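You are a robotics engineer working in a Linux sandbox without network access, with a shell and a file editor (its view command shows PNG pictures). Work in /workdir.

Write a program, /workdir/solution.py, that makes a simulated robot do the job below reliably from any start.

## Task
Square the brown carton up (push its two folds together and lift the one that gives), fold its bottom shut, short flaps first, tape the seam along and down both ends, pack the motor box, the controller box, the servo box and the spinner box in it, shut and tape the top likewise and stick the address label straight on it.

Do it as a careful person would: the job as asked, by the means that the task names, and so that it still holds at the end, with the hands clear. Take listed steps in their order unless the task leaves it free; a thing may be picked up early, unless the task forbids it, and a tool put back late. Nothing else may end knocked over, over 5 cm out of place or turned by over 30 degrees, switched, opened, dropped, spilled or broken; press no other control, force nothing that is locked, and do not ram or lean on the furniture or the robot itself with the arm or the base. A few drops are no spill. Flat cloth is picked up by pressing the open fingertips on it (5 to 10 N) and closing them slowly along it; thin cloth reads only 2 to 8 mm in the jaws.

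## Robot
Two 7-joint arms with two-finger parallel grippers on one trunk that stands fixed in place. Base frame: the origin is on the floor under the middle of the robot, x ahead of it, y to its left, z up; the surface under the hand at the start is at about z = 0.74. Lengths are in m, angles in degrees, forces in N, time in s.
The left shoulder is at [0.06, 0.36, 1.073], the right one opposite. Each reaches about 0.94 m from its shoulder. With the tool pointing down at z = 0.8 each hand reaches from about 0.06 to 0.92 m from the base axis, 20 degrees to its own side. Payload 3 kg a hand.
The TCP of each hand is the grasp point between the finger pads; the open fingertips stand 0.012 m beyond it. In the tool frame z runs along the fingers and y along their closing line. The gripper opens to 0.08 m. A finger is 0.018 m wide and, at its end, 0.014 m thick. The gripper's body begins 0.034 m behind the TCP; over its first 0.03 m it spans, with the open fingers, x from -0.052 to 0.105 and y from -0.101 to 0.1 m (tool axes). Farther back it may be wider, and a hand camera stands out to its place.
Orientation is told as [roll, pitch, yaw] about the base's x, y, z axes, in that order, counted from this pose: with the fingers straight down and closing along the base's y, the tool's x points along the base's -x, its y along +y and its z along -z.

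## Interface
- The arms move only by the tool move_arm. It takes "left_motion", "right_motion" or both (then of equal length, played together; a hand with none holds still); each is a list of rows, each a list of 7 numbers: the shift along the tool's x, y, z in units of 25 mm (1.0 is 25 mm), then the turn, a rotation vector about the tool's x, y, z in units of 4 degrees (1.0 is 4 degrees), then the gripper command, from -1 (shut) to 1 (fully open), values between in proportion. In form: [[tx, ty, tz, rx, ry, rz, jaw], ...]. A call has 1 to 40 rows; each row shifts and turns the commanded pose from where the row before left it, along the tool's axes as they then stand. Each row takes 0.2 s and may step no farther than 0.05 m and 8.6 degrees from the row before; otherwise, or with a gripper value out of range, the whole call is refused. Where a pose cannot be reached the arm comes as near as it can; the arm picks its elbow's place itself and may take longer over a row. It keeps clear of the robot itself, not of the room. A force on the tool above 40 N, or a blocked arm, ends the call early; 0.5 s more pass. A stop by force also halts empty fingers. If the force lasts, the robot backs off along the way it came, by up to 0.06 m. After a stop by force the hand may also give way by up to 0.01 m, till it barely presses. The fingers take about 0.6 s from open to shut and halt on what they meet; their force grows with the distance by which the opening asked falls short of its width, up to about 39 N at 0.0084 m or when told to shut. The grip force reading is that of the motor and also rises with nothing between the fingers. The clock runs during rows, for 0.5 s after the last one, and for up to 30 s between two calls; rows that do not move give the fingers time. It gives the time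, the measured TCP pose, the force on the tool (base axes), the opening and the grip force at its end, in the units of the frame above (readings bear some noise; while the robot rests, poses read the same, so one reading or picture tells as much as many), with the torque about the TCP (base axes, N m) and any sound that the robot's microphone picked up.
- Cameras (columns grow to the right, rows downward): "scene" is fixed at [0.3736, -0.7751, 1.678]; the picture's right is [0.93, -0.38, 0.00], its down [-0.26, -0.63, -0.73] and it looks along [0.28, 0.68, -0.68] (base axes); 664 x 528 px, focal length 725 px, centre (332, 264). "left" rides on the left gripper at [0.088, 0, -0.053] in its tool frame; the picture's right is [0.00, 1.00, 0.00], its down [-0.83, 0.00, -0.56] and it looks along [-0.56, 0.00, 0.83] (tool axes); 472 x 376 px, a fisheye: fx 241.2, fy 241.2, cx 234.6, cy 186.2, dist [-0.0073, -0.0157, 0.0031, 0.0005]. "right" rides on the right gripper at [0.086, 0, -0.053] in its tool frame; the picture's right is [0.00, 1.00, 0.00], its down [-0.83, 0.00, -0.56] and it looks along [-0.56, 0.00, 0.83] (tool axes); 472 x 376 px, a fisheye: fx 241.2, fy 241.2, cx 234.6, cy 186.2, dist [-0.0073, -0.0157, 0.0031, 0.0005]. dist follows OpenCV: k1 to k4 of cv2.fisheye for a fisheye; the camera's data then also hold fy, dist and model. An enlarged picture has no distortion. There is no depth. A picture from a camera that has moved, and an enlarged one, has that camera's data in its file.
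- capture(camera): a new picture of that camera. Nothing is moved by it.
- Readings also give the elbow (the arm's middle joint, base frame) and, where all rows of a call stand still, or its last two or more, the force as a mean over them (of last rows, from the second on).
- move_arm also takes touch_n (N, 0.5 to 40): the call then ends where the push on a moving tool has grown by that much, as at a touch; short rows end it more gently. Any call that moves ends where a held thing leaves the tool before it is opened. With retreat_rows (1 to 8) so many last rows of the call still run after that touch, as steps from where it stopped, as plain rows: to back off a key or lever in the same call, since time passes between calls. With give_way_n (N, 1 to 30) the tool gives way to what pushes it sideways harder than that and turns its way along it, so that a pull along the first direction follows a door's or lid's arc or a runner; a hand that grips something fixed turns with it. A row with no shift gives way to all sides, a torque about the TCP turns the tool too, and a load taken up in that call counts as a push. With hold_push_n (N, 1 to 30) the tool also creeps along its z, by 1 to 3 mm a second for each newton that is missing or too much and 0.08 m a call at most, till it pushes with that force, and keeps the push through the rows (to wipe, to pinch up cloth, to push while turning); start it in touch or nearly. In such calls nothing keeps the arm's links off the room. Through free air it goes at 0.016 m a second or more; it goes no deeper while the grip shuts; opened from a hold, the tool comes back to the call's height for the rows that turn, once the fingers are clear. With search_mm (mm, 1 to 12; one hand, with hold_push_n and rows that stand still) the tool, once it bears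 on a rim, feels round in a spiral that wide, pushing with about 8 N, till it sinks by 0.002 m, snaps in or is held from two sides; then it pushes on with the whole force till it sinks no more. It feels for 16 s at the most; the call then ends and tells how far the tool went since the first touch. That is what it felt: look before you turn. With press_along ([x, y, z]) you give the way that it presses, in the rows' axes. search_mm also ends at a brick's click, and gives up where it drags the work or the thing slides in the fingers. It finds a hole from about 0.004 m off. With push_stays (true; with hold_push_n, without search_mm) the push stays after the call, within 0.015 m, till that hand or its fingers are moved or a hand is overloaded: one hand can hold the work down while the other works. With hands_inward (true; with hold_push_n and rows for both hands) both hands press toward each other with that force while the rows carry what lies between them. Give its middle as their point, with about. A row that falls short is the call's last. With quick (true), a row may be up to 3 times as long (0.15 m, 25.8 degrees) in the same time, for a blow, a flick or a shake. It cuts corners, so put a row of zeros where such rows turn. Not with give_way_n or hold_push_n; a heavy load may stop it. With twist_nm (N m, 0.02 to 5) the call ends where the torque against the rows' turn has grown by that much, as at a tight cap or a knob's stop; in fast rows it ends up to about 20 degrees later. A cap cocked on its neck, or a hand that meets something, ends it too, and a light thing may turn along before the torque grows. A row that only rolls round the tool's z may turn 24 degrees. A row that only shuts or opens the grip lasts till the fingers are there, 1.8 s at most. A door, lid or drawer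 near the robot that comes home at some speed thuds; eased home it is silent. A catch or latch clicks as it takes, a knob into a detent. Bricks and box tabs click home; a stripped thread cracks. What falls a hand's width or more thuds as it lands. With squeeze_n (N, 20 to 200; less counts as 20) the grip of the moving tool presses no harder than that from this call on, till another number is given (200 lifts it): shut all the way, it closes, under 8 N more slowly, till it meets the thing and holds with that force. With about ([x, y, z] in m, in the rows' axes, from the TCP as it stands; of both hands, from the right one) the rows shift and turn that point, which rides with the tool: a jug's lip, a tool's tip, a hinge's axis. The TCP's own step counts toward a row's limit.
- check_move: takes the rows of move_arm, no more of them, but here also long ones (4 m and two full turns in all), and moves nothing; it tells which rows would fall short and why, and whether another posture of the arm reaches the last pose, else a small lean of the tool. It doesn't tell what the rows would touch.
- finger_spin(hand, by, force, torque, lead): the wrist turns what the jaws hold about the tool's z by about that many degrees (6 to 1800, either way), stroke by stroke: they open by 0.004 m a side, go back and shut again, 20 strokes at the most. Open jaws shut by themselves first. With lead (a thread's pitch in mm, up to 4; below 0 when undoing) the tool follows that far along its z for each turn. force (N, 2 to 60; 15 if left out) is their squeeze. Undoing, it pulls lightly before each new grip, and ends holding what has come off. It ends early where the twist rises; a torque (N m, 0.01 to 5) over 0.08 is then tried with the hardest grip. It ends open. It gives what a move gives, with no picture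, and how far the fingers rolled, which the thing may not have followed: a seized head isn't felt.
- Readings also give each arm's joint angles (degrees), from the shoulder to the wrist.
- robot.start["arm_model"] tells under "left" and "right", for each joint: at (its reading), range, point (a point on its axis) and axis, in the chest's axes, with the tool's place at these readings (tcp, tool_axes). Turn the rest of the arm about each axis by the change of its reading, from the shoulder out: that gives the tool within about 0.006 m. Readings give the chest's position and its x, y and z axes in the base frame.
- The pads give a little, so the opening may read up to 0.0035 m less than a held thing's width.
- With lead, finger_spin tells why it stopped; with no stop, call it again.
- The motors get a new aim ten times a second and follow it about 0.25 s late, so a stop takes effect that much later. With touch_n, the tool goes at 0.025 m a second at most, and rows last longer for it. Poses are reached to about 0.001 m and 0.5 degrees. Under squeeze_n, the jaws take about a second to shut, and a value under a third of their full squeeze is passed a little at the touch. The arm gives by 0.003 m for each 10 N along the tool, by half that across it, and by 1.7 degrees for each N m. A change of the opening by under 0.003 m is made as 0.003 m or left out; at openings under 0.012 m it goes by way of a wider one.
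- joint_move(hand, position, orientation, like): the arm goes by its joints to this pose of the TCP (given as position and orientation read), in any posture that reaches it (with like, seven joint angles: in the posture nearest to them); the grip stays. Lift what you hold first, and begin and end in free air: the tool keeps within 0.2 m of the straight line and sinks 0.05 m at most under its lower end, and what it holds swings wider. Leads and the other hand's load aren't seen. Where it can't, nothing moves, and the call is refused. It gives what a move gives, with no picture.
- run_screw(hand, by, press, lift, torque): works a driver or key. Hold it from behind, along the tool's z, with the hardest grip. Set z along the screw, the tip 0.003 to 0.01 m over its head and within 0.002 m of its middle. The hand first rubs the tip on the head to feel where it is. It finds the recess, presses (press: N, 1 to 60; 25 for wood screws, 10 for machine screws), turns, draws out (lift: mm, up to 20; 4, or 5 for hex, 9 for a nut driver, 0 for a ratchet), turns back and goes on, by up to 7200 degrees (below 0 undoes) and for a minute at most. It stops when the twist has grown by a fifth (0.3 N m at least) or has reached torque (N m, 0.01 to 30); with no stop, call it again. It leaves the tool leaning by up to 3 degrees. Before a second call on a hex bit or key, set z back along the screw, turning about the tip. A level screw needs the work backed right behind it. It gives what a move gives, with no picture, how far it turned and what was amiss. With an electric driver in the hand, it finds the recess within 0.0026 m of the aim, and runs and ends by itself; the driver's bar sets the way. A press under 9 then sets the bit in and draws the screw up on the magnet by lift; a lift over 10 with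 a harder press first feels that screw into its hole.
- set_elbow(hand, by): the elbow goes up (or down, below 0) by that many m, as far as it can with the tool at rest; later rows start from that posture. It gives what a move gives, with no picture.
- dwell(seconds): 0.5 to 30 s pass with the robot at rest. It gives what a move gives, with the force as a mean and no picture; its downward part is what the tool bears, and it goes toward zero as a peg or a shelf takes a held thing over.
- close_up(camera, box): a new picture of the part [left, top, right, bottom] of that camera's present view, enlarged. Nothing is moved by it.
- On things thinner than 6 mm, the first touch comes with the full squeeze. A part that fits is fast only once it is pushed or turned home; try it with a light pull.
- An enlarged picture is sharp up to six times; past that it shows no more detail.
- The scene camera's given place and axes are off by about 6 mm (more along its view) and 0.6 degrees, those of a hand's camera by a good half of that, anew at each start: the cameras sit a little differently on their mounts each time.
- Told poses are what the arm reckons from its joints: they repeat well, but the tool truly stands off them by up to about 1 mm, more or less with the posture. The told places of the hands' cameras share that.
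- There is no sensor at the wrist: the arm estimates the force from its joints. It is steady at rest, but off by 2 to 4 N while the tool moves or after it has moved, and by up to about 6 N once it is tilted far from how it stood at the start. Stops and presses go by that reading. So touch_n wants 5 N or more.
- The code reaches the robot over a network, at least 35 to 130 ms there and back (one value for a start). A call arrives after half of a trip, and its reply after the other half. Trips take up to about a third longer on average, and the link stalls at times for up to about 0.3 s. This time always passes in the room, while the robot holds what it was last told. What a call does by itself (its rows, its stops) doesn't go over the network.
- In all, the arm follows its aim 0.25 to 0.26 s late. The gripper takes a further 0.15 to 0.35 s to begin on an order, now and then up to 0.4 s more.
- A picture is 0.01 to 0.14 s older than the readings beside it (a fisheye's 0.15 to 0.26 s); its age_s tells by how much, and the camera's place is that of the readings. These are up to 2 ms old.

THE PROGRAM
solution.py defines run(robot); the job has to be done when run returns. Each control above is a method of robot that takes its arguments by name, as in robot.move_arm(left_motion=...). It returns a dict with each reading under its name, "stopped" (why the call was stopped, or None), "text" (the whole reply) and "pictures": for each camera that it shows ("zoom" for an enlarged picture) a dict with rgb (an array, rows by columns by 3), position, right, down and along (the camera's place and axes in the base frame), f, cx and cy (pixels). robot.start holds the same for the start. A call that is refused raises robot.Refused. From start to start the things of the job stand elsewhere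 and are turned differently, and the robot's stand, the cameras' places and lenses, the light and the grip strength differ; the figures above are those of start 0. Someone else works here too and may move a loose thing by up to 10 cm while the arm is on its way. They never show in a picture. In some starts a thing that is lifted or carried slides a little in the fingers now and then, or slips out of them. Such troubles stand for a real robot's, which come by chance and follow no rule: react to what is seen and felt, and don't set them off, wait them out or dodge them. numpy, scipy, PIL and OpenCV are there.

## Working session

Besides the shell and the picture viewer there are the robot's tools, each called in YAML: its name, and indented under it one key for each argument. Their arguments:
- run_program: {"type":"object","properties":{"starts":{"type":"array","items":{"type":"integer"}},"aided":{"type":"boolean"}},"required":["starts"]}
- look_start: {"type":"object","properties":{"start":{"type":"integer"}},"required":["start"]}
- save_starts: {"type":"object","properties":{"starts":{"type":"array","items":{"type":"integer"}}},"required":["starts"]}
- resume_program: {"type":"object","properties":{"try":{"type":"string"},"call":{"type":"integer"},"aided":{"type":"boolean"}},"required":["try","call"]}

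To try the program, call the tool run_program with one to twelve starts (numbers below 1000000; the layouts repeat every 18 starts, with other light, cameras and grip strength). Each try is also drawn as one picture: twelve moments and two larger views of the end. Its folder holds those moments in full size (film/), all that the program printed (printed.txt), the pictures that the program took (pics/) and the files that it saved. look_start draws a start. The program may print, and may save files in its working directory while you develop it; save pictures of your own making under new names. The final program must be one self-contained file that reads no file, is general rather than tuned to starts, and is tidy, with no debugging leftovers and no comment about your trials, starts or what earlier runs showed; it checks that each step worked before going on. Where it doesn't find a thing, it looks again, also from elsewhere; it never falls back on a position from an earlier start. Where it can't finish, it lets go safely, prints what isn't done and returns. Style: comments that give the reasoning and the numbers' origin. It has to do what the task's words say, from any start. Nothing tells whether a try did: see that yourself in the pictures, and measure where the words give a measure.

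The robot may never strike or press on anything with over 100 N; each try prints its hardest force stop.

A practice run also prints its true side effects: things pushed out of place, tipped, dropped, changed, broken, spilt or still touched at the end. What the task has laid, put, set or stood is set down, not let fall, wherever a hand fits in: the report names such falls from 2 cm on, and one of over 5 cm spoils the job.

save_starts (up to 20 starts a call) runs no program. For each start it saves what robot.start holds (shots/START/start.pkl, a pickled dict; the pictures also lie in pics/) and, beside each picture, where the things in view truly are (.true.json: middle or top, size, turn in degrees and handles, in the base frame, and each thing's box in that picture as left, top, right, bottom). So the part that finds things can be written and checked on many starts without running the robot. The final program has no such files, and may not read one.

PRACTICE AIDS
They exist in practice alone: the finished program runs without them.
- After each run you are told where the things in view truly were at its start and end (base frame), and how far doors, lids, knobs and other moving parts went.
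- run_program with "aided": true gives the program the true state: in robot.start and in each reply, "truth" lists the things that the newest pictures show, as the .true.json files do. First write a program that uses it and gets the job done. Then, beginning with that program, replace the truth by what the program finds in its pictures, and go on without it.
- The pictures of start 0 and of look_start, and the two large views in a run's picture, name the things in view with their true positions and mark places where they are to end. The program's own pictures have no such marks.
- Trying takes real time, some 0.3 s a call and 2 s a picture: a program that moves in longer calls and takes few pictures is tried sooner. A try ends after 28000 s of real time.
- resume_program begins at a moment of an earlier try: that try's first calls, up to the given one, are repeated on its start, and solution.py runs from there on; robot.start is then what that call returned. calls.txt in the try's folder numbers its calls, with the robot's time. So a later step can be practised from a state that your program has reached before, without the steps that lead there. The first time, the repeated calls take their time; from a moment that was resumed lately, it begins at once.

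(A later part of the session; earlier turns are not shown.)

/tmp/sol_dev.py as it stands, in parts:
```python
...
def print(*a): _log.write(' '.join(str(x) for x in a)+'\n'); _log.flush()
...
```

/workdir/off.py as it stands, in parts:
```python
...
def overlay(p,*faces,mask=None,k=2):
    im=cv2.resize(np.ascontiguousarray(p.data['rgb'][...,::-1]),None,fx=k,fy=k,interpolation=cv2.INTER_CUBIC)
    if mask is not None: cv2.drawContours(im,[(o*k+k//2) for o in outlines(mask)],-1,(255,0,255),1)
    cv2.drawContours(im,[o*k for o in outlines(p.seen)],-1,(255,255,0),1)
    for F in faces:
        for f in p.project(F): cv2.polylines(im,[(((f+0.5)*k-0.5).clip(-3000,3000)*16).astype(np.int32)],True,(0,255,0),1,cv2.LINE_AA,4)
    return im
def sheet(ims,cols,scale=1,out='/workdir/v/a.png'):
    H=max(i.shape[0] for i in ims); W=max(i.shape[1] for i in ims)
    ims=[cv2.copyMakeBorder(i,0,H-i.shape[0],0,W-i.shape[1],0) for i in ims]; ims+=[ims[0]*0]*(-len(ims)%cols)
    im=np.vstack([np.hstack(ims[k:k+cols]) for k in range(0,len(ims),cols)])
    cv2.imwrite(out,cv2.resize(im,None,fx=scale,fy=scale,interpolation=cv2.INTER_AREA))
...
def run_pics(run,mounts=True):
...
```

```bash
cd /workdir && sed -n 1,420p src/4_eyes.py
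```

```text
# ---- the things, measured on them ----

Box = namedtuple('Box', 'colour size')   # size: width, length, height
BOXES = {'motor box': Box('green', (0.052, 0.085, 0.038)),
         'controller box': Box('yellow', (0.045, 0.095, 0.024)),
         'servo box': Box('blue', (0.048, 0.062, 0.030)),
         'spinner box': Box('red', (0.044, 0.044, 0.040))}

# The carton: half its length and width between the middles of the walls, and its flaps.
HALF_LONG, HALF_WIDE, WALL, FLAP, BOARD = 0.112, 0.077, 0.097, 0.075, 0.0035
OUTER_LONG, OUTER_WIDE = HALF_LONG + BOARD / 2, HALF_WIDE + BOARD / 2
SLOT = 0.003           # a flap ends this far short of the corner
SHORT_DROP = 0.004     # the short flaps' creases lie this much nearer the middle than the long
RIM_ON_FLAPS = TABLE + FLAP + WALL   # height of the long creases while it stands on open flaps
RIM_ON_BOTTOM = TABLE + 0.098        # and once it stands on its shut bottom

# The flat carton about its middle, with x from the fold that stays down to the fold that
# lifts. Beneath lie a long and then a short wall, on top a short and then a long one.
FLAT_HALF = vec(0.1865, 0.124)
FLAT_SLOT = -0.035     # where the slots between the upper flaps show
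FLAT = np.concatenate([cuboid(Block(vec(x, 0, TABLE + z), np.eye(3), vec(*half))) for x, z, half in (
    (-0.075, 0.0018, (0.108, 0.124, 0.0018)), (0.075, 0.011, (0.108, 0.124, 0.0018)),
    (-0.11, 0.0035, (0.0765, 0.049, 0.0035)), (0.11, 0.009, (0.0765, 0.049, 0.0035)),
    (0, 0.006, (0.183, 0.1205, 0.002)))])

# The tape gun as it lies, about the middle of its roll, with x along the handle to the nose.
# It is held at the handle's front end, nearest its weight. Even there a weak grip lets the nose
# droop till the handle meets the hand's camera, so the hand leans that far from the start.
GUN_GRIP = Pose(vec(-0.072, -0.025, 0.766), turn(Y, -16.5) @ DOWN, 0.05)
GUN_ROLLER, ROLLER = vec(0.106, -0.06, 0.769), 0.012   # the roller's middle and its radius
GUN_PARTS = {'handle': Block(vec(-0.123, -0.025, 0.769), np.eye(3), vec(0.064, 0.0105, 0.015)),
             'roll': Block(vec(0, 0, 0.769), np.eye(3), vec(0.054, 0.054, 0.029)),
             'nose': Block(vec(0.075, -0.04, 0.769), turn(Z, -35), vec(0.05, 0.022, 0.029))}
GUN_RED = np.concatenate([cuboid(GUN_PARTS['handle']), disc(vec(0.001, 0.002, 0.797), 0.036)])
# Dropped, it may come to stand on its roller and the handle's end, or land on its other side,
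# where a plate hides all but a sliver of the red hub. Both are given about the handle's middle.
STANDING_GUN = {'handle': Block(vec(0, 0, TABLE + 0.018), turn(Y, -7), vec(0.064, 0.015, 0.0105)),
                'roll': Block(vec(0.119, 0, TABLE + 0.058), np.eye(3), vec(0.054, 0.029, 0.054)),
                'nose': Block(vec(0.2, 0, TABLE + 0.03), np.eye(3), vec(0.045, 0.029, 0.03))}
FLIPPED_GUN = {'handle': Block(vec(0, 0, 0.767), np.eye(3), vec(0.058, 0.0105, 0.015)),
               'roll': Block(vec(0.129, -0.025, 0.769), np.eye(3), vec(0.054, 0.054, 0.029)),
               'nose': Block(vec(0.204, 0.015, 0.769), turn(Z, 35), vec(0.05, 0.022, 0.029))}
FLIPPED_RED = np.concatenate([cuboid(FLIPPED_GUN['handle']),
                              np.minimum(disc(vec(0.129, -0.025, 0.79), 0.036), vec(1, -0.044, 1))])
# For each way that it may lie: its red parts, its blocks, and the point to aim a camera at.
Attitude = namedtuple('Attitude', 'red parts middle')
GUN = {'lying': Attitude(GUN_RED, GUN_PARTS, vec(-0.055, -0.02, 0.77)),
       'standing': Attitude(cuboid(STANDING_GUN['handle']), STANDING_GUN, vec(0.06, 0, 0.77)),
       'flipped': Attitude(FLIPPED_RED, FLIPPED_GUN, vec(0.06, -0.005, 0.77))}

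# The label about its middle, with x from its free edge back over the feeder.
LABEL_LENGTH, LABEL_Z = 0.09, TABLE + 0.075
LABEL = quads([[(x * 0.045, y * 0.03, LABEL_Z) for x, y in CORNERS]])
LABEL_HELD = 0.033   # once it is pinched, its middle lies this far beyond the fingertips
# Only the part that lies on the dark feeder stands out; the rest overhangs the grey table.
LABEL_BACK = LABEL * vec(0.6, 1, 1) + 0.018 * X
FEEDER = Block(vec(0.0445, 0, TABLE + 0.037), np.eye(3), vec(0.0535, 0.059, 0.037))

# The leaflet leans back 30 degrees. Its drawings and its blank places, as (from its left
# edge, up from its foot).
LEAFLET_WIDTH, LEAFLET_HEIGHT, LEAFLET_UP = 0.42, 0.305, vec(sin(30), 0, cos(30))
DRAWINGS = vec([0.058, 0.215], [0.159, 0.225], [0.26, 0.22], [0.36, 0.23], [0.058, 0.13],
               [0.159, 0.135], [0.26, 0.115], [0.109, 0.048], [0.31, 0.042])
BLANKS = vec([0.36, 0.135], [0.21, 0.045], [0.028, 0.045], [0.392, 0.045], [0.33, 0.287],
             [0.11, 0.287], [0.36, 0.11], [0.36, 0.16], [0.185, 0.045], [0.235, 0.045])

# Circles to search in: the whole table, and the left hand's part of it. That leaves out the
# gun, whose red hub looks much like the spinner box.
ANYWHERE, LEFT_PART = (vec(0.62, -0.05), 0.7), (vec(0.62, 0.3), 0.5)


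def moved_block(block, place):
    return Block(placed(block.centre, place), turn(Z, place[2]) @ block.R, block.half)


# The opened carton. Its seam runs along the x of place. rim is the height of the long creases,
# or None while it still lies on a long wall. shear leans the short walls away from square.
# short holds the angles of the upper flaps at +x and -x, long those at +y and -y: 0 is in
# line with the wall, 90 shut.
Carton = namedtuple('Carton', 'place rim shear short long')


def carton_faces(carton):
    """Walls and flaps of the opened carton, about its middle."""
    rim = carton.rim or RIM_ON_FLAPS
    across = (HALF_WIDE + BOARD / 2) * vec(sin(carton.shear), cos(carton.shear), 0)
    along = (HALF_LONG + BOARD / 2) * X
    corners = []
    for middle, side, angle, drop in zip((along, -along, across, -across), (across, across, along, along),
                                         (*carton.short, *carton.long), (SHORT_DROP, SHORT_DROP, 0, 0)):
        # The walls meet by their inner edges, and the flaps end shorter still.
        wall, edge = side - BOARD * unit(side), side - (BOARD + SLOT) * unit(side)
        inward = unit(vec(-side[1], side[0], 0))
        inward = -inward * np.sign(inward @ middle)
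        crease, foot = middle + (rim - drop) * Z, middle + (rim - WALL + drop) * Z
        tip = crease + FLAP * (sin(angle) * inward + cos(angle) * Z)
        ground = middle + min(TABLE + drop, foot[2]) * Z
        corners += [[a - half, a + half, b + half, b - half]
                    for a, b, half in ((foot, crease, wall), (crease, tip, edge), (ground, foot, edge))]
    faces = quads(corners)
    if carton.rim is None:
        faces = (faces - (rim - WALL / 2) * Z) @ turn(X, 90).T + (TABLE + across[1]) * Z
    return faces


def sagged(carton, shear):
    """The lying carton with its short walls at another angle, on the same lower wall."""
    middle = placed(OUTER_WIDE * (sin(shear) - sin(carton.shear)) * X, carton.place)
    return carton._replace(place=vec(*middle[:2], carton.place[2]), shear=shear)


def carton_blocks(carton):
    """Blocks round the opened carton's body and each of its upper flaps."""
    faces = carton_faces(carton)
    # Of each side's three faces the second is its upper flap.
    parts = [(np.delete(faces, np.s_[1::3], 0), np.eye(3))]
    parts += [(flap, frame(flap[RIM // 4 - 1] - flap[0], flap[RIM // 2] - flap[0]))
              for flap in faces[1::3]]
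    blocks = []
    for points, R in parts:
        local = points.reshape(-1, 3) @ R
        low, high = local.min(0) - BOARD / 2, local.max(0) + BOARD / 2
        blocks.append(moved_block(Block(R @ (low + high) / 2, R, (high - low) / 2), carton.place))
    return blocks


def fit_carton(carton, pictures):
    """The carton, near the expected one, that best explains the pictures, and how well."""
    def carton_at(x):
        return Carton(x[:3], carton.rim, x[3], x[4:6], x[6:])

    def shape(x):
        return placed(carton_faces(carton_at(x)), x[:3])
    views = [(picture, picture.mask('card', 0.4), shape) for picture in pictures]
    # Flaps that have not been folded yet stay in line with their walls.
    flaps = [0.5 if abs(angle) < 5 else 8 for angle in (*carton.short, *carton.long)]
    x = fit([*carton.place, carton.shear, *carton.short, *carton.long], [0.02, 0.02, 5, 6, *flaps],
            views, 0.024)
    return np.mean([picture.agreement(shape(x), mask) for picture, mask, _ in views]), carton_at(x)


def top_of(carton):
    return carton.rim + 0.003


def top_face(carton):
    """The carton's top or its opening, a little short of the edges."""
    return placed(quads([[(x * (HALF_LONG - 0.004), y * (HALF_WIDE - 0.002), top_of(carton))
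                          for x, y in CORNERS]]), carton.place)


def shows_inside(picture, carton, colour):
    """Whether 8 square cm or more of a colour show through the carton's opening."""
    distance = picture.position[2] - TABLE
    pixels = np.count_nonzero(picture.draw(top_face(carton)) & picture.mask(colour, distance))
    print('inside', colour, round(pixels * (distance / picture.f) ** 2 * 1e4, 1))  # DEV
    return pixels * (distance / picture.f) ** 2 > 8e-4


def on_flap(picture, carton, name):
    """The block of a box that lies on a spread long flap, or None."""
    for flap in placed(carton_faces(carton), carton.place)[[7, 10]]:
        body = upright_block(0, 0, 0, BOXES[name].size, flap[:, 2].mean())
        match, _, place = search([picture], BOXES[name].colour, [cuboid(body)], (flap.mean(0), 0.12))
        if match > 0.6 and picture.cover(placed(cuboid(body), place), picture.draw(flap[None])) > 0.3:
            return moved_block(body, place)
    return None


def shows_tape(picture, carton, x, down):
    """Whether both halves of the seam differ in colour from the card beside them at this point.

    Card differs from card by about 0.01 in these terms, and tape by 0.04 even under glare."""
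    def colour(y):
        patch = vec(*product([-0.003, 0, 0.003], np.linspace(y - 0.005, y + 0.005, 7)))
        along, across = patch.T
        points = np.column_stack([x + across * sin(carton.shear) + (0 if down else along), across,
                                  top_of(carton) - down + (along if down else 0 * along)])
        uv = picture.project(placed(points, carton.place))
        hue, saturation = sample(picture.hue, uv), sample(picture.saturation, uv)
        return vec(np.mean(saturation * cos(hue)), np.mean(saturation * sin(hue)))
    return all(np.linalg.norm(colour(side * 0.009) - colour(side * 0.045)) > 0.022 for side in (1, -1))


def in_gun_hand(points, slid=0.0, droop=0.0):
    """Points of the gun in the tool frame, once it has slid out along its handle and its nose has sunk."""
    return (points + slid * X - GUN_GRIP.p) @ turn(Y, droop).T @ GUN_GRIP.R


def label_axes(pose, side):
    """At the fingertips that hold the label: x along it, z out of its printed face."""
    return Pose(pose.p + TIP * pose.R[:, 2], pose.R @ vec([0, side, 0], [0, 0, side], [1, 0, 0]))


def fit_label(picture, carton, shape, guess, spread):
    """Fit the label as a pale patch before the carton's top; None if it is not there."""
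    top = picture.draw(top_face(carton))
    brown = np.median(picture.saturation[top & picture.seen])
    pale = picture.mask(top & picture.seen & (picture.saturation < brown / 2), 0.24)
    found = fit(guess, spread, [(picture, pale, shape)])
    print('fit_label', found, picture.cover(shape(found), pale), picture.agreement(shape(found), pale))  # DEV
    seen = picture.cover(shape(found), pale) > 0.85 and picture.agreement(shape(found), pale) > 0.6
    return found if seen else None


class Eyes:
    """Aims the hand cameras, finds the things and enters them in the arms' room."""

    def __init__(self, arms):
        self.arms = arms
        self.mount = {hand: np.zeros(6) for hand in SIDE}
        self.white, self.first = {}, {}
        for hand in SIDE:
            data = arms.robot.start['pictures'][hand]
            self.white[hand] = table_colour(data['rgb'])
            self.first[hand] = self.picture(hand, data)
        self.views = []    # the latest two pictures of the opened carton
        self.places = {}   # name -> (x, y, yaw) as last seen
        self.sizes = {name: box.size for name, box in BOXES.items()}   # as each now lies
        self.match = 0.0                   # how well the latest close look matched its thing
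        self.gun = 'lying'                 # its attitude
        self.doubted = vec(0, 0, 0)        # the middle of what a glance last took for moved
        # Till they are seen, wall and loose things are taken at the worst they could be.
        arms.room['left wall'] = upright_block(0.6, 0.62, 0, (2, 0.2, 1.5))
        arms.room['unseen low'] = upright_block(0.65, 0, 0, (0.9, 1.4, 0.08))
        arms.room['unseen high'] = upright_block(1.05, 0, 0, (0.4, 1.4, 0.28))

    # ---- taking pictures ----

    def picture(self, hand, data):
        return Picture(data, self.arms.pose(hand), self.mount[hand], self.white[hand])

    def glance(self, hand):
        self.arms.wait(0.5)   # a picture is up to 0.26 s old, so the arm must have come to rest
        return self.picture(hand, self.arms.call('capture', camera=hand)['pictures'][hand])

    def zoom(self, hand, target, radius):
        """An enlarged picture of a ball round the target, from where the hand is."""
        self.arms.wait(0.5)
        tool, first = self.arms.pose(hand), self.first[hand]
        ball = target + radius * np.vstack([np.eye(3), -np.eye(3), [*product((-0.58, 0.58), repeat=3)]])
        uv = first.project(first.tool.p + (ball - tool.p) @ tool.R @ first.tool.R.T)
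        uv = uv.clip(0, vec(*first.shape[::-1]))
        box = [int(edge) for edge in (*uv.min(0), *uv.max(0))]
        if min(box[2] - box[0], box[3] - box[1]) < 16:
            return self.glance(hand)
        return self.picture(hand, self.arms.call('close_up', camera=hand, box=box)['pictures']['zoom'])

    def aim(self, hand, target, offsets, ups=(-X, Y, -Y, X)):
        """Put the camera at the first handy offset from the target, with one of ups upward.

        The target comes 14 degrees above the picture's middle, clear of the fingers."""
        options = []
        for offset, up in product(offsets, ups):
            axes = frame(-offset, np.cross(-up, -offset)) @ turn(X, -14)
            R = axes @ CAMERA_AXES.T
            pose = Pose(target + offset - R @ CAMERA_AT, R)
            if self.arms.gap(self.arms.swept(hand, [pose])) > 0.015:
                options.append(self.arms.choose(hand, [pose]))
                if options[-1][0] > 0.45:
                    break
        merit, q = highest([(-1, None), *options])
        if merit <= 0.1:
            raise Trouble(f'the {hand} camera cannot be brought to look at {target.round(2)}')
        self.arms.fly(hand, q)

    def look(self, hand, target, radius, distance, aside=0.0):
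        """An enlarged picture from above; slanted toward the shoulder if reach requires it."""
        home = unit((SHOULDERS[hand] - target) * vec(1, 1, 0))
        ways = [unit(cos(slant) * Z + sin(slant) * home + aside * np.cross(Z, home)) for slant in (8, 25, 40)]
        self.aim(hand, target, [distance * way for way in ways])
        return self.zoom(hand, target, radius)

    def sweep(self, shift=0.0):
        """Wide pictures that cover the table between them, from places varied by shift."""
        pictures = []
        for hand, target, offset in (('right', vec(0.45, -0.2, TABLE), vec(0.05, -0.05, 0.42)),
                                     ('right', vec(0.72, -0.2, TABLE), vec(-0.2, -0.03, 0.42)),
                                     ('left', vec(0.72, 0.27, TABLE), vec(-0.2, 0.03, 0.42))):
            self.aim(hand, target + shift * vec(1, SIDE[hand], 0), [offset], (-X,))
            pictures.append(self.glance(hand))
        return pictures

    # ---- the cameras' own errors ----

    def calibrate(self, hand, place):
        """Find how a camera sits on its hand, from the flat carton seen in three attitudes.

        The carton's size gives the error along the view, the turns between the views the rest."""
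        middle = vec(*place[:2], TABLE)
        self.mount[hand] = np.zeros(6)
        views = []
        for up in (-X, turn(Z, 80) @ -X, turn(Z, -80) @ -X):
            # Standing off toward the picture's top keeps the hand upright and the views apart.
            self.aim(hand, middle, [0.34 * Z + aside * up for aside in (0.1, 0.0, -0.1)],
                     (up, turn(Z, 25) @ up, turn(Z, -25) @ up))
            picture = self.zoom(hand, middle, 0.24)
            mask = picture.mask('card', 0.36)
            # Someone may have moved the carton meanwhile; then the views do not belong together.
            if picture.match(placed(FLAT, place), mask) < 0.7:
                raise Trouble('the flat carton is not where it was seen')

            def seen_from_mount(x, picture=picture):
                R = picture.tool.R
                swing = Rotation.from_rotvec(R @ x[3:6], degrees=True).as_matrix()
                return picture.position + (placed(FLAT, x[6:]) - picture.position - R @ x[:3]) @ swing
            views.append((picture, mask, seen_from_mount))
        # The robot's description puts the errors near 4 mm and 0.35 degrees.
        x = fit([0] * 6 + [*place], [0.004] * 3 + [0.35] * 3 + [0.02, 0.02, 5], views)
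        if min(picture.agreement(shape(x), mask) for picture, mask, shape in views) < 0.7:
            raise Trouble(f'the views of the {hand} camera do not agree')
        self.mount[hand] = x[:6]

    # ---- what stands still ----

    def find_wall(self, picture):
        """The left wall's foot is the darkest straight line on that side of the table."""
        x, y = np.linspace(0.4, 0.85, 40), np.arange(0.42, 0.75, 0.002)
        best = (0, None, None)
        for yaw in np.arange(-5, 5.1, 1):
            grid = np.stack(np.broadcast_arrays(x, y[:, None] + (x - 0.65) * sin(yaw), TABLE), -1)
            uv = picture.project(grid)
            values = np.where(sample(picture.seen, uv) > 0.99, sample(picture.value, uv), 1)
            dip = np.median(np.minimum(values[:-20], values[20:]) - values[10:-10], axis=1)
            best = highest([best, (dip.max(), y[10 + dip.argmax()], yaw)])
        if best[0] > 0.04:
            self.arms.room['left wall'] = upright_block(0.65, best[1] + 0.1, best[2], (2, 0.2, 1.5))

    def find_leaflet(self, pictures):
        """Place the leaflet where its drawings are brown and its blank places are not."""
        around = vec([0, 0], [0.018, 0], [-0.018, 0], [0, 0.018], [0, -0.018])
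        feet = vec(*product(np.arange(0.7, 1.05, 0.005), np.arange(-0.3, 0.25, 0.005), [TABLE]))

        def brownness(spots, yaw):
            board = (LEAFLET_WIDTH / 2 - spots[:, :1]) * Y + spots[:, 1:] * LEAFLET_UP
            total = count = 0
            for picture in pictures:
                uv = picture.project(feet[:, None] + board @ turn(Z, yaw).T)
                brown = picture.saturation.clip(0, 0.2) * (np.abs(picture.hue - 30) < 20)
                seen = sample(picture.seen, uv)
                total, count = total + (sample(brown, uv) * seen).sum(1), count + seen.sum(1)
            return total / (count + 0.2 * len(spots))
        yaws = np.arange(-24, 25, 3)
        scores = vec(*[brownness((DRAWINGS[:, None] + around).reshape(-1, 2), yaw) - brownness(BLANKS, yaw)
                       for yaw in yaws])
        if scores.max() < 0.07:
            raise Trouble('the leaflet is not to be seen')
        # Many places score nearly alike. Their mean is steady to 7 mm, at a fixed offset from the foot.
        i, j = np.nonzero(scores > 0.93 * scores.max())
        self.enter_leaflet(vec(*feet[j, :2].mean(0), yaws[i].mean()) - vec(0.012, -0.008, 2.3))

    def enter_leaflet(self, place):
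        """All behind the board counts as taken, since its prop stands there."""
        R = frame(LEAFLET_UP, X)
        self.arms.room['leaflet'] = moved_block(
            Block(TABLE * Z + R @ vec(0.09, 0, LEAFLET_HEIGHT / 2 - 0.05), R,
                  vec(0.1, LEAFLET_WIDTH / 2 + 0.005, LEAFLET_HEIGHT / 2 + 0.06)), place)
        # The leaflet is 0.193 m deep, and the far wall cannot be nearer than its back corners.
        back = placed(vec([0.185, 0.21, 0], [0.185, -0.21, 0]), place)[:, 0].max()
        self.arms.room['far wall'] = upright_block(back + 0.1, 0, 0, (0.2, 2, 1.5))

    # ---- loose things ----

    def enter(self, name, place):
        """Note where a thing lies, and make it an obstacle there."""
        self.places[name] = vec(*place)
        if name == 'gun':
            parts = {'gun ' + part: block for part, block in GUN[self.gun].parts.items()}
        elif name == 'label':
            parts = {'feeder': FEEDER, 'label': upright_block(0, 0, 0, (0.09, 0.06, 0.002), LABEL_Z)}
        elif name == 'flat':
            self.forget('carton')
            parts = {'carton': upright_block(0, 0, 0, (*2 * FLAT_HALF, 0.013))}
        else:
            parts = {name: upright_block(0, 0, 0, self.sizes[name])}
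        self.arms.room.update({key: moved_block(block, place) for key, block in parts.items()})

    def forget(self, name):
        for key in [key for key in self.arms.room if key.startswith(name)]:
            del self.arms.room[key]

    def spot_flat(self, pictures, near):
        match, _, place = search(pictures, 'card', [FLAT], near)
        if match < 0.5:
            return match, None
        # The dark slots between the upper flaps tell which way round it lies.
        along, across = np.meshgrid(np.linspace(-0.012, 0.012, 25), np.linspace(0.06, 0.11, 6))
        strips = np.stack([np.r_[along, along] + FLAT_SLOT, np.r_[across, -across],
                           np.full((12, 25), TABLE + 0.01)], -1)

        def slot_depth(yaw):
            depths = []
            for picture in pictures:
                uv = picture.project(placed(strips, (*place[:2], yaw)))
                values = sample(picture.value, uv)
                depths += [*(1 - values.min(1) / values.max(1))[sample(picture.seen, uv).all(1)]]
            return np.median(depths) if depths else 0
        place = (*place[:2], wrap(max((place[2], place[2] + 180), key=slot_depth)))
        views = [(picture, picture.mask('card', 0.36), lambda x: placed(FLAT, x)) for picture in pictures]
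        return match, fit(place, (0.02, 0.02, 5), views, 0.008)

    def spot_label(self, pictures, near):
        """Find the dark feeder; the label is the white patch that overhangs one of its sides."""
        best = (0.0, None)
        body = cuboid(FEEDER._replace(centre=FEEDER.centre * Z))
        for picture in pictures:
            # Darker and paler than the blue box, whose hue it shares.
            slate = picture.coloured('slate') & (picture.saturation < 0.2) & (picture.value < 0.62)
            size = int(0.008 * picture.f / (picture.position[2] - LABEL_Z)) | 1
            slate = cv2.morphologyEx(slate.astype(np.uint8), cv2.MORPH_OPEN, np.ones((size, size)))
            hulls = np.zeros(picture.shape, np.uint8)
            for outline in outlines(slate):
                cv2.fillConvexPoly(hulls, cv2.convexHull(outline), 1)
            match, _, place = search([picture], hulls > 0, [body], near)
            if match > best[0]:
                white = picture.mask((hulls > slate) & (picture.value > 0.62), 0.25)
                way = max((vec(*place[:2] - FEEDER.centre[0] * turn(Z, yaw)[:2, 0], wrap(yaw))
                           for yaw in place[2] + np.arange(4) * 90),
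                          key=lambda way: picture.cover(placed(LABEL_BACK, way), white))
                if picture.cover(placed(LABEL_BACK, way), white) > 0.5:
```

```bash
cd /workdir && sed -n 420,603p src/4_eyes.py
```

```text
                if picture.cover(placed(LABEL_BACK, way), white) > 0.5:
                    views = [(picture, white, lambda x: placed(LABEL, x))]
                    best = (match, fit(way, (0.004, 0.004, 2), views, 0.008))
        return best

    def spot_gun(self, pictures, near):
        match, index, place = search(pictures, 'red', [attitude.red for attitude in GUN.values()], near)
        if match > 0.5:
            self.gun = list(GUN)[index]
        if match > 0.5 and self.gun == 'standing':
            # The handle looks alike from both ends; the roll of tape stands beyond its front.
            place = max((place, place + vec(0, 0, 180)), key=lambda way: sum(
                picture.cover(placed(cuboid(STANDING_GUN['roll']), way), picture.mask('card', 0.3))
                for picture in pictures))
        return match, place

    def spot_box(self, name, pictures, near):
        colour, size = BOXES[name]
        width, length, height = size
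        match, _, place = search(pictures, colour, [cuboid(upright_block(0, 0, 0, size))], near)
        # Dropped, it may stand on a side or an end. For the spinner box that makes no difference.
        if match < 0.9 and width != length:
            sizes = ((height, length, width), (height, width, length))
            tipped = search(pictures, colour, [cuboid(upright_block(0, 0, 0, size)) for size in sizes], near)
            if tipped[0] > max(match + 0.05, 0.8):
                match, size, place = tipped[0], sizes[tipped[1]], tipped[2]
        if match > 0.5:
            self.sizes[name] = size
        return match, place

    def spot(self, name, pictures, near=None):
        """How well the pictures show a thing, from 0 to 1, and its place."""
        if name in BOXES:
            return self.spot_box(name, pictures, near or LEFT_PART)
        finder = {'flat': self.spot_flat, 'label': self.spot_label, 'gun': self.spot_gun}[name]
        return finder(pictures, near or ANYWHERE)

    def locate(self, name, hand):
        """Measure a thing from close by. If it is not where it was, search the whole table."""
        radius, distance = {'flat': (0.24, 0.36), 'gun': (0.18, 0.3),
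                            'label': (0.11, 0.22)}.get(name, (0.09, 0.22))
        for shift in (0.0, 0.04, -0.04):
            if name in self.places:
                middle = vec(*self.places[name][:2], TABLE + 0.02)
                if name == 'gun':
                    middle = placed(GUN[self.gun].middle, self.places[name])
                if name == 'label':
                    middle = placed(vec(0.03, 0, LABEL_Z - 0.02), self.places[name])
                # Each try looks from another side, in case glare or a neighbour spoilt the last.
                picture = self.look(hand, middle, radius, distance, aside=14 * shift)
                self.match, place = self.spot(name, [picture], (middle, radius))
                # The flat carton may merge with the roll of tape or the leaflet's drawings.
                if self.match > (0.7 if name == 'flat' else 0.8):
                    self.enter(name, place)
                    return place
            match, place = self.spot(name, self.sweep(shift))
            if match > 0.5:
                self.enter(name, place)
        raise Trouble(f'the {name} is not to be found')

    def unmoved(self, hand, faces, colour, tolerance):
        """Whether a last glance, from where the hand waits, still shows a shape in its place."""
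        middle = faces.mean((0, 1))
        # Measured anew in the very place that a glance doubted, it was the glance that erred.
        if np.linalg.norm(middle - self.doubted) < tolerance:
            return True
        picture = self.glance(hand)
        mask = picture.mask(colour, np.linalg.norm(middle - picture.position))

        def shape(x):
            return placed(faces - middle * vec(1, 1, 0), (*middle[:2] + x[:2], x[2]))
        found = shape(fit([0, 0, 0], (0.01, 0.01, 3), [(picture, mask, shape)]))
        drawn = picture.draw(found) & picture.seen
        if (np.count_nonzero(drawn & mask) > 0.7 * np.count_nonzero(drawn)
                and np.linalg.norm(found - faces, axis=-1).mean() < tolerance):
            return True
        self.doubted = middle
        return False

    def gun_slide(self):
        """How far the held gun has slid out of the fingers along its handle.

        The handle's end lies right over the hand's camera, and comes into view from 25 mm on."""
        picture, handle = self.glance('right'), cuboid(GUN_PARTS['handle'])
        red = picture.mask('red', 0.1)

        def match(slide):
            return picture.match(picture.tool.p + in_gun_hand(handle, *slide) @ picture.tool.R.T, red)
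        slid, droop = max(product(np.arange(0.01, 0.13, 0.005), range(-15, 46, 5)), key=match)
        print('gun_slide', round(slid, 3), droop, round(match((slid, droop)), 2))  # DEV
        return slid if slid > 0.025 else 0.0

    # ---- the opened carton ----

    def enter_carton(self, *states):
        """Make the carton an obstacle, in each state that it may be in."""
        self.forget('carton')
        for index, block in enumerate(block for carton in states for block in carton_blocks(carton)):
            self.arms.room[f'carton {index}'] = block

    def measure(self, *states):
        """Fit each likely state of the carton to a slanting view from either side.

        Returns the best agreement and the carton that has it."""
        carton = states[0]
        self.enter_carton(*states)
        middle = vec(*carton.place[:2], ((carton.rim or RIM_ON_BOTTOM) + FLAP + TABLE) / 2)
        self.views = []
        for hand, side in SIDE.items():
            ways = [turn(Z, side * bearing) @ X for bearing in (125, 110, 140)]
            self.aim(hand, middle, [0.28 * way + 0.27 * Z for way in ways], ways[:1])
            self.views.append(self.zoom(hand, middle, 0.2))
        agreement, carton = highest(fit_carton(state, self.views) for state in states)
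        if agreement > 0.8 or carton.rim is None:
            return agreement, carton
        # A long flap that stands far off its expected angle escapes the fit.
        return highest(fit_carton(carton._replace(long=np.add(carton.long, change)), self.views)
                       for change in ((0, 0), *product((-16, 16), repeat=2)))

    def locate_carton(self, *states):
        """Measure the carton. If it is not where it was, search the table for it."""
        for shift in (0.0, 0.04, -0.04):
            # On its side and without tape, it may have sagged to any angle.
            lying = [state for state in states if state.rim is None][:1]
            shapes = [*states, *[sagged(state, shear) for state in lying for shear in (25, 45, 62)]]
            # A right fit agrees along 80 % of the outline or more, a misplaced one along half.
            agreement, carton = self.measure(*shapes)
            if agreement > 0.7:
                self.enter_carton(carton)
                return carton
            match, index, place = search(self.sweep(shift), 'card', [*map(carton_faces, shapes)], ANYWHERE)
            if match > 0.4:
                yaw = shapes[index].place[2] + wrap(place[2] - shapes[index].place[2], 180)
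                states = [state._replace(place=vec(*place[:2], yaw), shear=shapes[index].shear)
                          for state in states]
        raise Trouble('the carton is not to be found as it was left')

    def seam_shows(self, carton):
        """Whether the latest pictures of the carton show tape along most of its top."""
        return np.mean([shows_tape(picture, carton, x, 0) for picture in self.views
                        for x in np.linspace(-0.09, 0.09, 7)]) > 0.7

    def untaped(self, carton):
        """Look at the shut carton from beyond each end. Returns the parts that show no tape."""
        bare = []
        for hand, end, name in (('right', 1, 'far'), ('left', -1, 'near')):
            edge = placed(vec(end * (HALF_LONG - 0.03), 0, top_of(carton)), carton.place)
            out = end * turn(Z, carton.place[2]) @ X
            self.aim(hand, edge, [turn(Z, -aside) @ out * far + high * Z
                                  for aside in (0, 25, 45) for far, high in ((0.16, 0.2), (0.12, 0.22))])
            picture = self.zoom(hand, edge, 0.12)
            if not all(shows_tape(picture, carton, end * OUTER_LONG, down) for down in (0.016, 0.029)):
                bare.append(f'the {name} end')
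            # Glare on the top may hide the tape in one view, so there any view counts.
            if not all(any(shows_tape(view, carton, end * x, 0) for view in (picture, *self.views))
                       for x in np.linspace(0, 0.096, 5)):
                bare.append(f"the seam's {name} half")
        return bare

    # ---- the label, off its feeder ----

    def label_in_hand(self, carton, side):
        """How the label, which the left hand holds above the carton, has slid in the fingers.

        Returns its shift and turn (x, y, yaw) in its own axes, or None if it is not there."""
        axes = label_axes(self.arms.pose('left'), side)

        def shape(x):
            # It droops by x[3], some 5 degrees.
            return axes.p + placed(LABEL + vec(LABEL_HELD, 0, -LABEL_Z), x) @ (axes.R @ turn(Y, x[3])).T
        guess = vec(0, 0, 0, 5)
        middle, ahead = shape(guess).mean((0, 1)), turn(Z, carton.place[2]) @ X
        self.aim('right', middle, [turn(Z, -aside) @ ahead * far + high * Z
                                   for aside in (25, 0, 45) for far, high in ((0.14, 0.22), (0.12, 0.25))])
        found = fit_label(self.zoom('right', middle, 0.08), carton, shape, guess, (0.01, 0.01, 10, 3))
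        return None if found is None else found[:3]

    def label_on(self, carton, expected):
        """The label's place on the carton's top, in the carton's axes; None if it is not there."""
        def shape(x):
            return placed(placed(LABEL + (top_of(carton) - LABEL_Z) * Z, x), carton.place)
        picture = self.look('left', shape(expected).mean((0, 1)), 0.11, 0.24)
        return fit_label(picture, carton, shape, expected, (0.02, 0.02, 10))
```

```bash
cd /workdir && sed -n 290,335p runs/105_start55/log.txt | cut -c1-170; ls runs/105_start55/pics | sed -n 55,80p | tr '\n' ' '; cat off.py
```

```text
[297]d  the left forearm leant on something, up to 16 N | 
[298]m L 412,192,856 F0,-0,1 w0 q-72,19,86,162,-0,12,-76 STOP stopped in row 2 (left hand): the arm was blocked (forearm on something outside); the commanded pose is now 
[299]j L 416,218,895 F-0,-1,-0 w0 q-26,-13,52,160,15,28,-56  the left forearm leant on something, up to 7 N | 
  [300]j L 354,100,1124 F1,0,1 w0 q22,-45,17,157,28,44,-35  | 
  [301]d  | 
  [303]j R 472,-201,1189 F0,0,0 w80 q-4,-30,15,134,28,66,-30  | 
  [304]j R 354,-193,1124 F0,2,1 w80 q-13,-64,29,160,50,69,-64  | 
  [305]d  | 
carton 0.89 [  0.456  -0.046 -96.936] sh1 [98. 98.] [0. 0.] err 1.0,0.6,0.1 true lw89 [99, 100, 0, 0, 0, 0, 0, 0]
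  [307]j L 607,211,1130 F-0,-1,2 w0 q12,-4,-2,119,25,57,-2  | 
  [308]j L 581,132,907 F-1,-1,1 w0 q19,21,2,114,8,56,16  | 
  [309]d  | 
spot servo box 0.00  
  [311]j R 429,-178,1166 F-0,0,1 w80 q-1,-27,14,132,30,80,-29  | 
  [312]j R 555,-240,1074 F-1,2,0 w80 q4,9,5,104,10,92,6  | 
  [313]d  | 
  [315]j R 611,-227,1115 F-0,-0,0 w80 q6,-2,6,116,4,60,11  | 
  [316]d  | 
  [318]j L 612,298,1116 F0,-1,0 w0 q10,-4,-5,118,4,60,4  | 
  [319]d  | 
spot servo box 0.00  
  [321]j L 597,270,1008 F0,-1,0 w0 q11,1,-2,129,2,45,34  | 
  [322]j L 567,259,947 F1,-1,1 w0 q82,6,-70,140,2,30,63  | 
  [323]j L 480,128,904 F1,-0,1 w0 q117,23,-78,150,32,12,104  | 
  [324]d  | 
spot servo box 0.00  
  [326]j R 594,-280,1074 F-0,1,-0 w80 q2,15,3,96,8,95,3  | 
  [327]d  | 
  [329]j R 652,-267,1115 F1,0,0 w80 q4,4,4,109,3,62,7  | 
  [330]d  | 
  [332]j L 587,165,996 F1,-0,0 w0 q95,6,-74,135,9,27,77  | 
  [333]j L 632,238,1036 F-1,-1,0 w0 q49,5,-38,122,8,44,38  | 
  [334]j L 652,336,1116 F-0,-0,1 w0 q9,3,-8,110,5,62,-1  | 
  [335]d  | 
spot servo box 0.00  
  [337]j L 614,188,876 F1,-0,1 w0 q7,34,2,101,30,74,-15  | 
  [338]d  | 
spot servo box 0.00  
  [340]j R 514,-200,1074 F0,0,1 w80 q7,4,7,112,12,89,10  | 
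  [341]d  | 
  [343]j R 572,-187,1116 F-0,1,-0 w80 q9,-6,9,121,4,59,16  | 
  [344]d  | 
  [346]j L 571,257,1115 F-0,0,-1 w0 q9,-10,2,124,4,59,9  | 
  [347]d  | 
spot servo box 0.00  
Trouble: the servo box is not to be found.
145_right.json 145_right.png 155_zoom.json 155_zoom.png 159_right.json 159_right.png 169_zoom.json 169_zoom.png 177_right.json 177_right.png 205_zoom.json 205_zoom.png 210_zoom.json 210_zoom.png 230_zoom.json 230_zoom.png 237_zoom.json 237_zoom.png 251_zoom.json 251_zoom.png 255_zoom.json 255_zoom.png 260_zoom.json 260_zoom.png 266_left.json 266_left.png # offline helpers: exec the src parts, load pictures
import glob,pickle,json,os,time
for f in sorted(glob.glob('/workdir/src/[0-9]*.py')): exec(compile(open(f).read(),f,'exec'))
np.set_printoptions(precision=4,suppress=True,linewidth=200)
from lay import layout
white_of=table_colour
def start_pics(i):
    s=pickle.load(open(f'/workdir/shots/{i}/start.pkl','rb')); out={}
    for h in SIDE:
        R=Rotation.from_euler('xyz',s[h+'_orientation'],degrees=True).as_matrix()@DOWN
        out[h]=Picture(s['pictures'][h],Pose(vec(*s[h+'_position']),R,0.08),np.zeros(6),white_of(s['pictures'][h]['rgb']))
    return out
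def shots(run):
    out=[]
    with open(sorted(glob.glob(f'/workdir/runs/{run}*'))[0]+'/shots.pkl','rb') as f:
        while True:
            try: s=pickle.load(f)
            except EOFError: return out
            s['data']['rgb']=cv2.imdecode(s['data']['rgb'],1); out.append(s)
def overlay(p,*faces,mask=None,k=2):
    im=cv2.resize(np.ascontiguousarray(p.data['rgb'][...,::-1]),None,fx=k,fy=k,interpolation=cv2.INTER_CUBIC)
    if mask is not None: cv2.drawContours(im,[(o*k+k//2) for o in outlines(mask)],-1,(255,0,255),1)
    cv2.drawContours(im,[o*k for o in outlines(p.seen)],-1,(255,255,0),1)
    for F in faces:
        for f in p.project(F): cv2.polylines(im,[(((f+0.5)*k-0.5).clip(-3000,3000)*16).astype(np.int32)],True,(0,255,0),1,cv2.LINE_AA,4)
    return im
def sheet(ims,cols,scale=1,out='/workdir/v/a.png'):
    H=max(i.shape[0] for i in ims); W=max(i.shape[1] for i in ims)
    ims=[cv2.copyMakeBorder(i,0,H-i.shape[0],0,W-i.shape[1],0) for i in ims]; ims+=[ims[0]*0]*(-len(ims)%cols)
    im=np.vstack([np.hstack(ims[k:k+cols]) for k in range(0,len(ims),cols)])
    cv2.imwrite(out,cv2.resize(im,None,fx=scale,fy=scale,interpolation=cv2.INTER_AREA))
class FA:
    def __init__(s): s.room={}
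def fake_eyes():
    e=Eyes.__new__(Eyes); e.arms=FA(); e.places={}; e.sizes={n:b.size for n,b in BOXES.items()}; return e
def run_pics(run,mounts=True):
    "shots of a run as Pictures (with the mounts that its log reports)"
    d=sorted(glob.glob(f'/workdir/runs/{run}*'))[0]; mount={h:np.zeros(6) for h in SIDE}
    lines=list(open(d+'/log.txt'))
    if not any(l.startswith('mount') for l in lines):
        for f in sorted(glob.glob(f'/workdir/runs/*_start{d.split("start")[-1]}/log.txt')):
            if f<d: lines+=[l for l in open(f) if l.startswith('mount')]
    for l in lines:
        if l.startswith('mount') and mounts: mount[l.split()[1]]=np.array(l[l.index('[')+1:l.index(']')].split(),float)*[1e-3,1e-3,1e-3,1,1,1]
    white={h:white_of(cv2.imread(glob.glob(f'/workdir/runs/*_start{d.split("start")[-1]}/pics/000_{h}.png')[0])[...,::-1]) for h in SIDE}
    S=shots(run)
    for s in S:
        if s['hand'] in SIDE: s['pic']=Picture(s['data'],Pose(*s['pose']),mount[s['hand']],white[s['hand']])
    return S
TRUE={'flat':'brown carton','gun':'red tape gun','label':'address label'}
def true_place(T,n):
    t=T.get(TRUE.get(n,n))
    if not t: return None
    y=t['yaw']+(90 if n=='label' else 0); c=vec(*t['centre'])+turn(Z,y)@{'flat':vec(0.075,0,0),'gun':vec(0.035,0.007,0)}.get(n,vec(0,0,0))
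    return vec(c[0],c[1],y)
def true_carton(T,rim):
    f,b=T['brown carton'],T['brown carton back wall']; g=lambda n:T.get('brown carton '+n,{}).get('now',0)
    c=(vec(*f['centre'])+vec(*b['centre']))/2; e='bottom' if rim==RIM_ON_FLAPS else 'top'
    return Carton(vec(c[0],c[1],f['yaw']),rim,90-g('left wall'),(g(f'right {e} flap'),g(f'left {e} flap')),(g(f'back {e} flap'),g(f'front {e} flap')))
```

```bash
cd /workdir && cat > t16.py <<'EOF'
exec(open('off.py').read())
S=run_pics('105_start55')
print([ (i,s.get('n'),s['hand']) for i,s in enumerate(S)][25:60], S[0].keys())
EOF
python3 t16.py | cut -c1-900; sed -n 1,249p src/3_sight.py | sed -n 130,249p
```

```text
[(25, 130, 'right'), (26, 134, 'right'), (27, 143, 'right'), (28, 150, 'right'), (29, 175, 'left'), (30, 179, 'right'), (31, 197, 'left'), (32, 203, 'right'), (33, 216, 'left'), (34, 220, 'right'), (35, 224, 'left'), (36, 229, 'left'), (37, 243, 'left'), (38, 246, 'right'), (39, 250, 'left'), (40, 254, 'right'), (41, 257, 'right'), (42, 261, 'left'), (43, 268, 'left'), (44, 271, 'right'), (45, 274, 'right'), (46, 281, 'left'), (47, 284, 'left'), (48, 289, 'left'), (49, 302, 'left'), (50, 306, 'right'), (51, 310, 'left'), (52, 314, 'right'), (53, 317, 'right'), (54, 320, 'left'), (55, 325, 'left'), (56, 328, 'right'), (57, 331, 'right'), (58, 336, 'left'), (59, 339, 'left')] dict_keys(['n', 'tag', 'hand', 'data', 'pose', 'truth', 'pic'])
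        return np.count_nonzero(drawn & mask) / max(np.count_nonzero(drawn), 1)

    def match(self, faces, mask):
        """How well a shape and the patches that it touches cover each other, from 0 to 1."""
        drawn = self.draw(faces)
        count, patches = cv2.connectedComponents(mask.astype(np.uint8))
        touched = np.bincount(patches[drawn], minlength=count) > 0
        touched[0] = False
        # What cannot be seen counts half against it.
        either = ((touched[patches] | drawn) & self.seen).sum() + (drawn & ~self.seen).sum() / 2
        return (drawn & mask & self.seen).sum() / max(either, 1)

    def agreement(self, faces, mask):
        """The share of a shape's outline that lies within 3 mm of the mask's, from 0 to 1.

        Unlike match, it suffers little when something of the same colour shows behind."""
        distance = np.linalg.norm(faces.mean((0, 1)) - self.position)
        found = outlines(self.mask(self.draw(faces), distance))
        if not found:
            return 0.0
        u, v = np.vstack(found)[:, 0].T
        seen = cv2.erode(self.seen.astype(np.uint8), np.ones((5, 5)))[v, u] > 0
        near = np.abs(signed_distance(mask)[v, u]) < 1 + 0.003 * self.f / distance
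        return (near & seen).sum() / (seen.sum() + (~seen).sum() / 2)


def outline_at(mask):
    """A function that gives, at pixels uv, the distance from a mask's outline and its slope."""
    field = cv2.GaussianBlur(signed_distance(mask), (0, 0), 0.7)
    down, across = np.gradient(cv2.GaussianBlur(field, (0, 0), 1.5))
    return lambda uv: (sample(field, uv), np.stack([sample(across, uv), sample(down, uv)], -1))


def fit(guess, spread, views, slack=0.016):
    """Adjust parameters till each shape's outline lies on that of its mask.

    views holds (picture, mask, function from parameters to faces); spread says how far each
    parameter may be off. Points farther than slack from the mask's outline count less, and
    slack shrinks to 2 mm, so that hidden or merged parts end up with no say."""
    guess, spread = np.array(guess, float), np.array(spread, float)
    found = [outline_at(mask) for _, mask, _ in views]
    x = guess.copy()
    for scale in np.maximum(slack * 0.75 ** np.arange(14), 0.002):
        rows, misses = [np.eye(len(x))], [(x - guess) / spread]
        for (picture, _, shape), observed in zip(views, found):
            faces = shape(x)
            uv = picture.project(faces)
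            depth, outward = outline_at(picture.draw(faces))(uv)
            miss, slope = observed(uv)
            # Points count that are on the shape's outline, in view, and face as the mask's edge.
            seen = sample(cv2.erode(picture.seen.astype(np.uint8), np.ones((5, 5))), uv) > 0.99
            use = (depth > -1.5) & seen & ((outward * slope).sum(-1) > 0.2)
            if not use.any():
                continue
            metres = np.linalg.norm(faces[use] - picture.position, axis=1) / picture.f
            miss = miss[use] * metres
            moved = np.array([picture.project(shape(x + d)[use]) - uv[use]
                              for d in np.diag(spread) / 1000]) * 1000
            # A mask may be a little too fat or thin all round; that must not shift the fit.
            if scale < 0.004:
                miss -= np.clip(np.median(miss), -0.001, 0.001)
            weight = 1 / (1 + (miss / scale) ** 2) / (2 * scale)
            rows.append((moved * slope[use]).sum(-1).T * (metres * weight)[:, None])
            misses.append(miss * weight)
        x -= spread * np.linalg.lstsq(np.vstack(rows), np.concatenate(misses), rcond=None)[0]
    return x


# ---- shapes, as arrays (faces, points round each face, 3) ----

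def quads(corners):
    """Faces from their corners (faces, 4, 3). Points keep off the corners, which blur."""
    corners = np.asarray(corners, float)
    t = np.linspace(0.02, 0.98, RIM // 4)[:, None]
    sides = corners[:, :, None] * (1 - t) + np.roll(corners, -1, 1)[:, :, None] * t
    return sides.reshape(-1, RIM, 3)


CORNERS = ((-1, -1), (1, -1), (1, 1), (-1, 1))
UNIT_CUBE = quads([np.roll([[a, b, end] for a, b in CORNERS], axis, 1)
                   for axis in range(3) for end in (-1, 1)])


def cuboid(block):
    return block.centre + (UNIT_CUBE * block.half) @ block.R.T


def disc(centre, radius):
    angles = np.linspace(0, 360, RIM, endpoint=False)
    return (centre + radius * np.column_stack([cos(angles), sin(angles), 0 * angles]))[None]


def search(pictures, colour, shapes, near):
    """The best match of any of the shapes among the patches of a colour in the pictures.

    Each shape is given about its middle; near = (point, radius) limits where it may be.
    Returns (match, index of the shape, place), with match 0 where there is nothing."""
    best = (0.0, None, None)
    for picture in pictures:
        mask = picture.mask(colour, picture.position[2] - TABLE)
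        tries = []
        for outline in outlines(mask):
            moments = cv2.moments(outline)
            if moments['m00'] < 60:
                continue
            for index, shape in enumerate(shapes):
                middle = picture.on_level(vec(moments['m10'], moments['m01']) / moments['m00'],
                                          shape[..., 2].mean())
                if np.linalg.norm(middle[:2] - near[0][:2]) < near[1]:
                    place = max(((*middle[:2], yaw) for yaw in range(0, 360, 8)),
                                key=lambda place: picture.cover(placed(shape, place), mask))
                    tries.append((picture.match(placed(shape, place), mask), index, place))
        for _, index, place in sorted(tries, reverse=True)[:3]:
            def shape_at(x, shape=shapes[index]):
                return placed(shape, x)
            place = fit(place, (0.05, 0.05, 30), [(picture, mask, shape_at)])
            best = highest([best, (picture.match(shape_at(place), mask), index, place)])
    return best
```

```bash
cd /workdir && cat > t16.py <<'EOF'
exec(open('off.py').read())
S=run_pics('105_start55')
ims=[overlay(S[i]['pic'],k=1) for i in (36,39,42,43,47,51,54,58)]
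sheet([cv2.resize(i,(472,376)) for i in ims],4,0.8)
EOF
python3 t16.py | cut -c1-900
```

```text
(no output)
```

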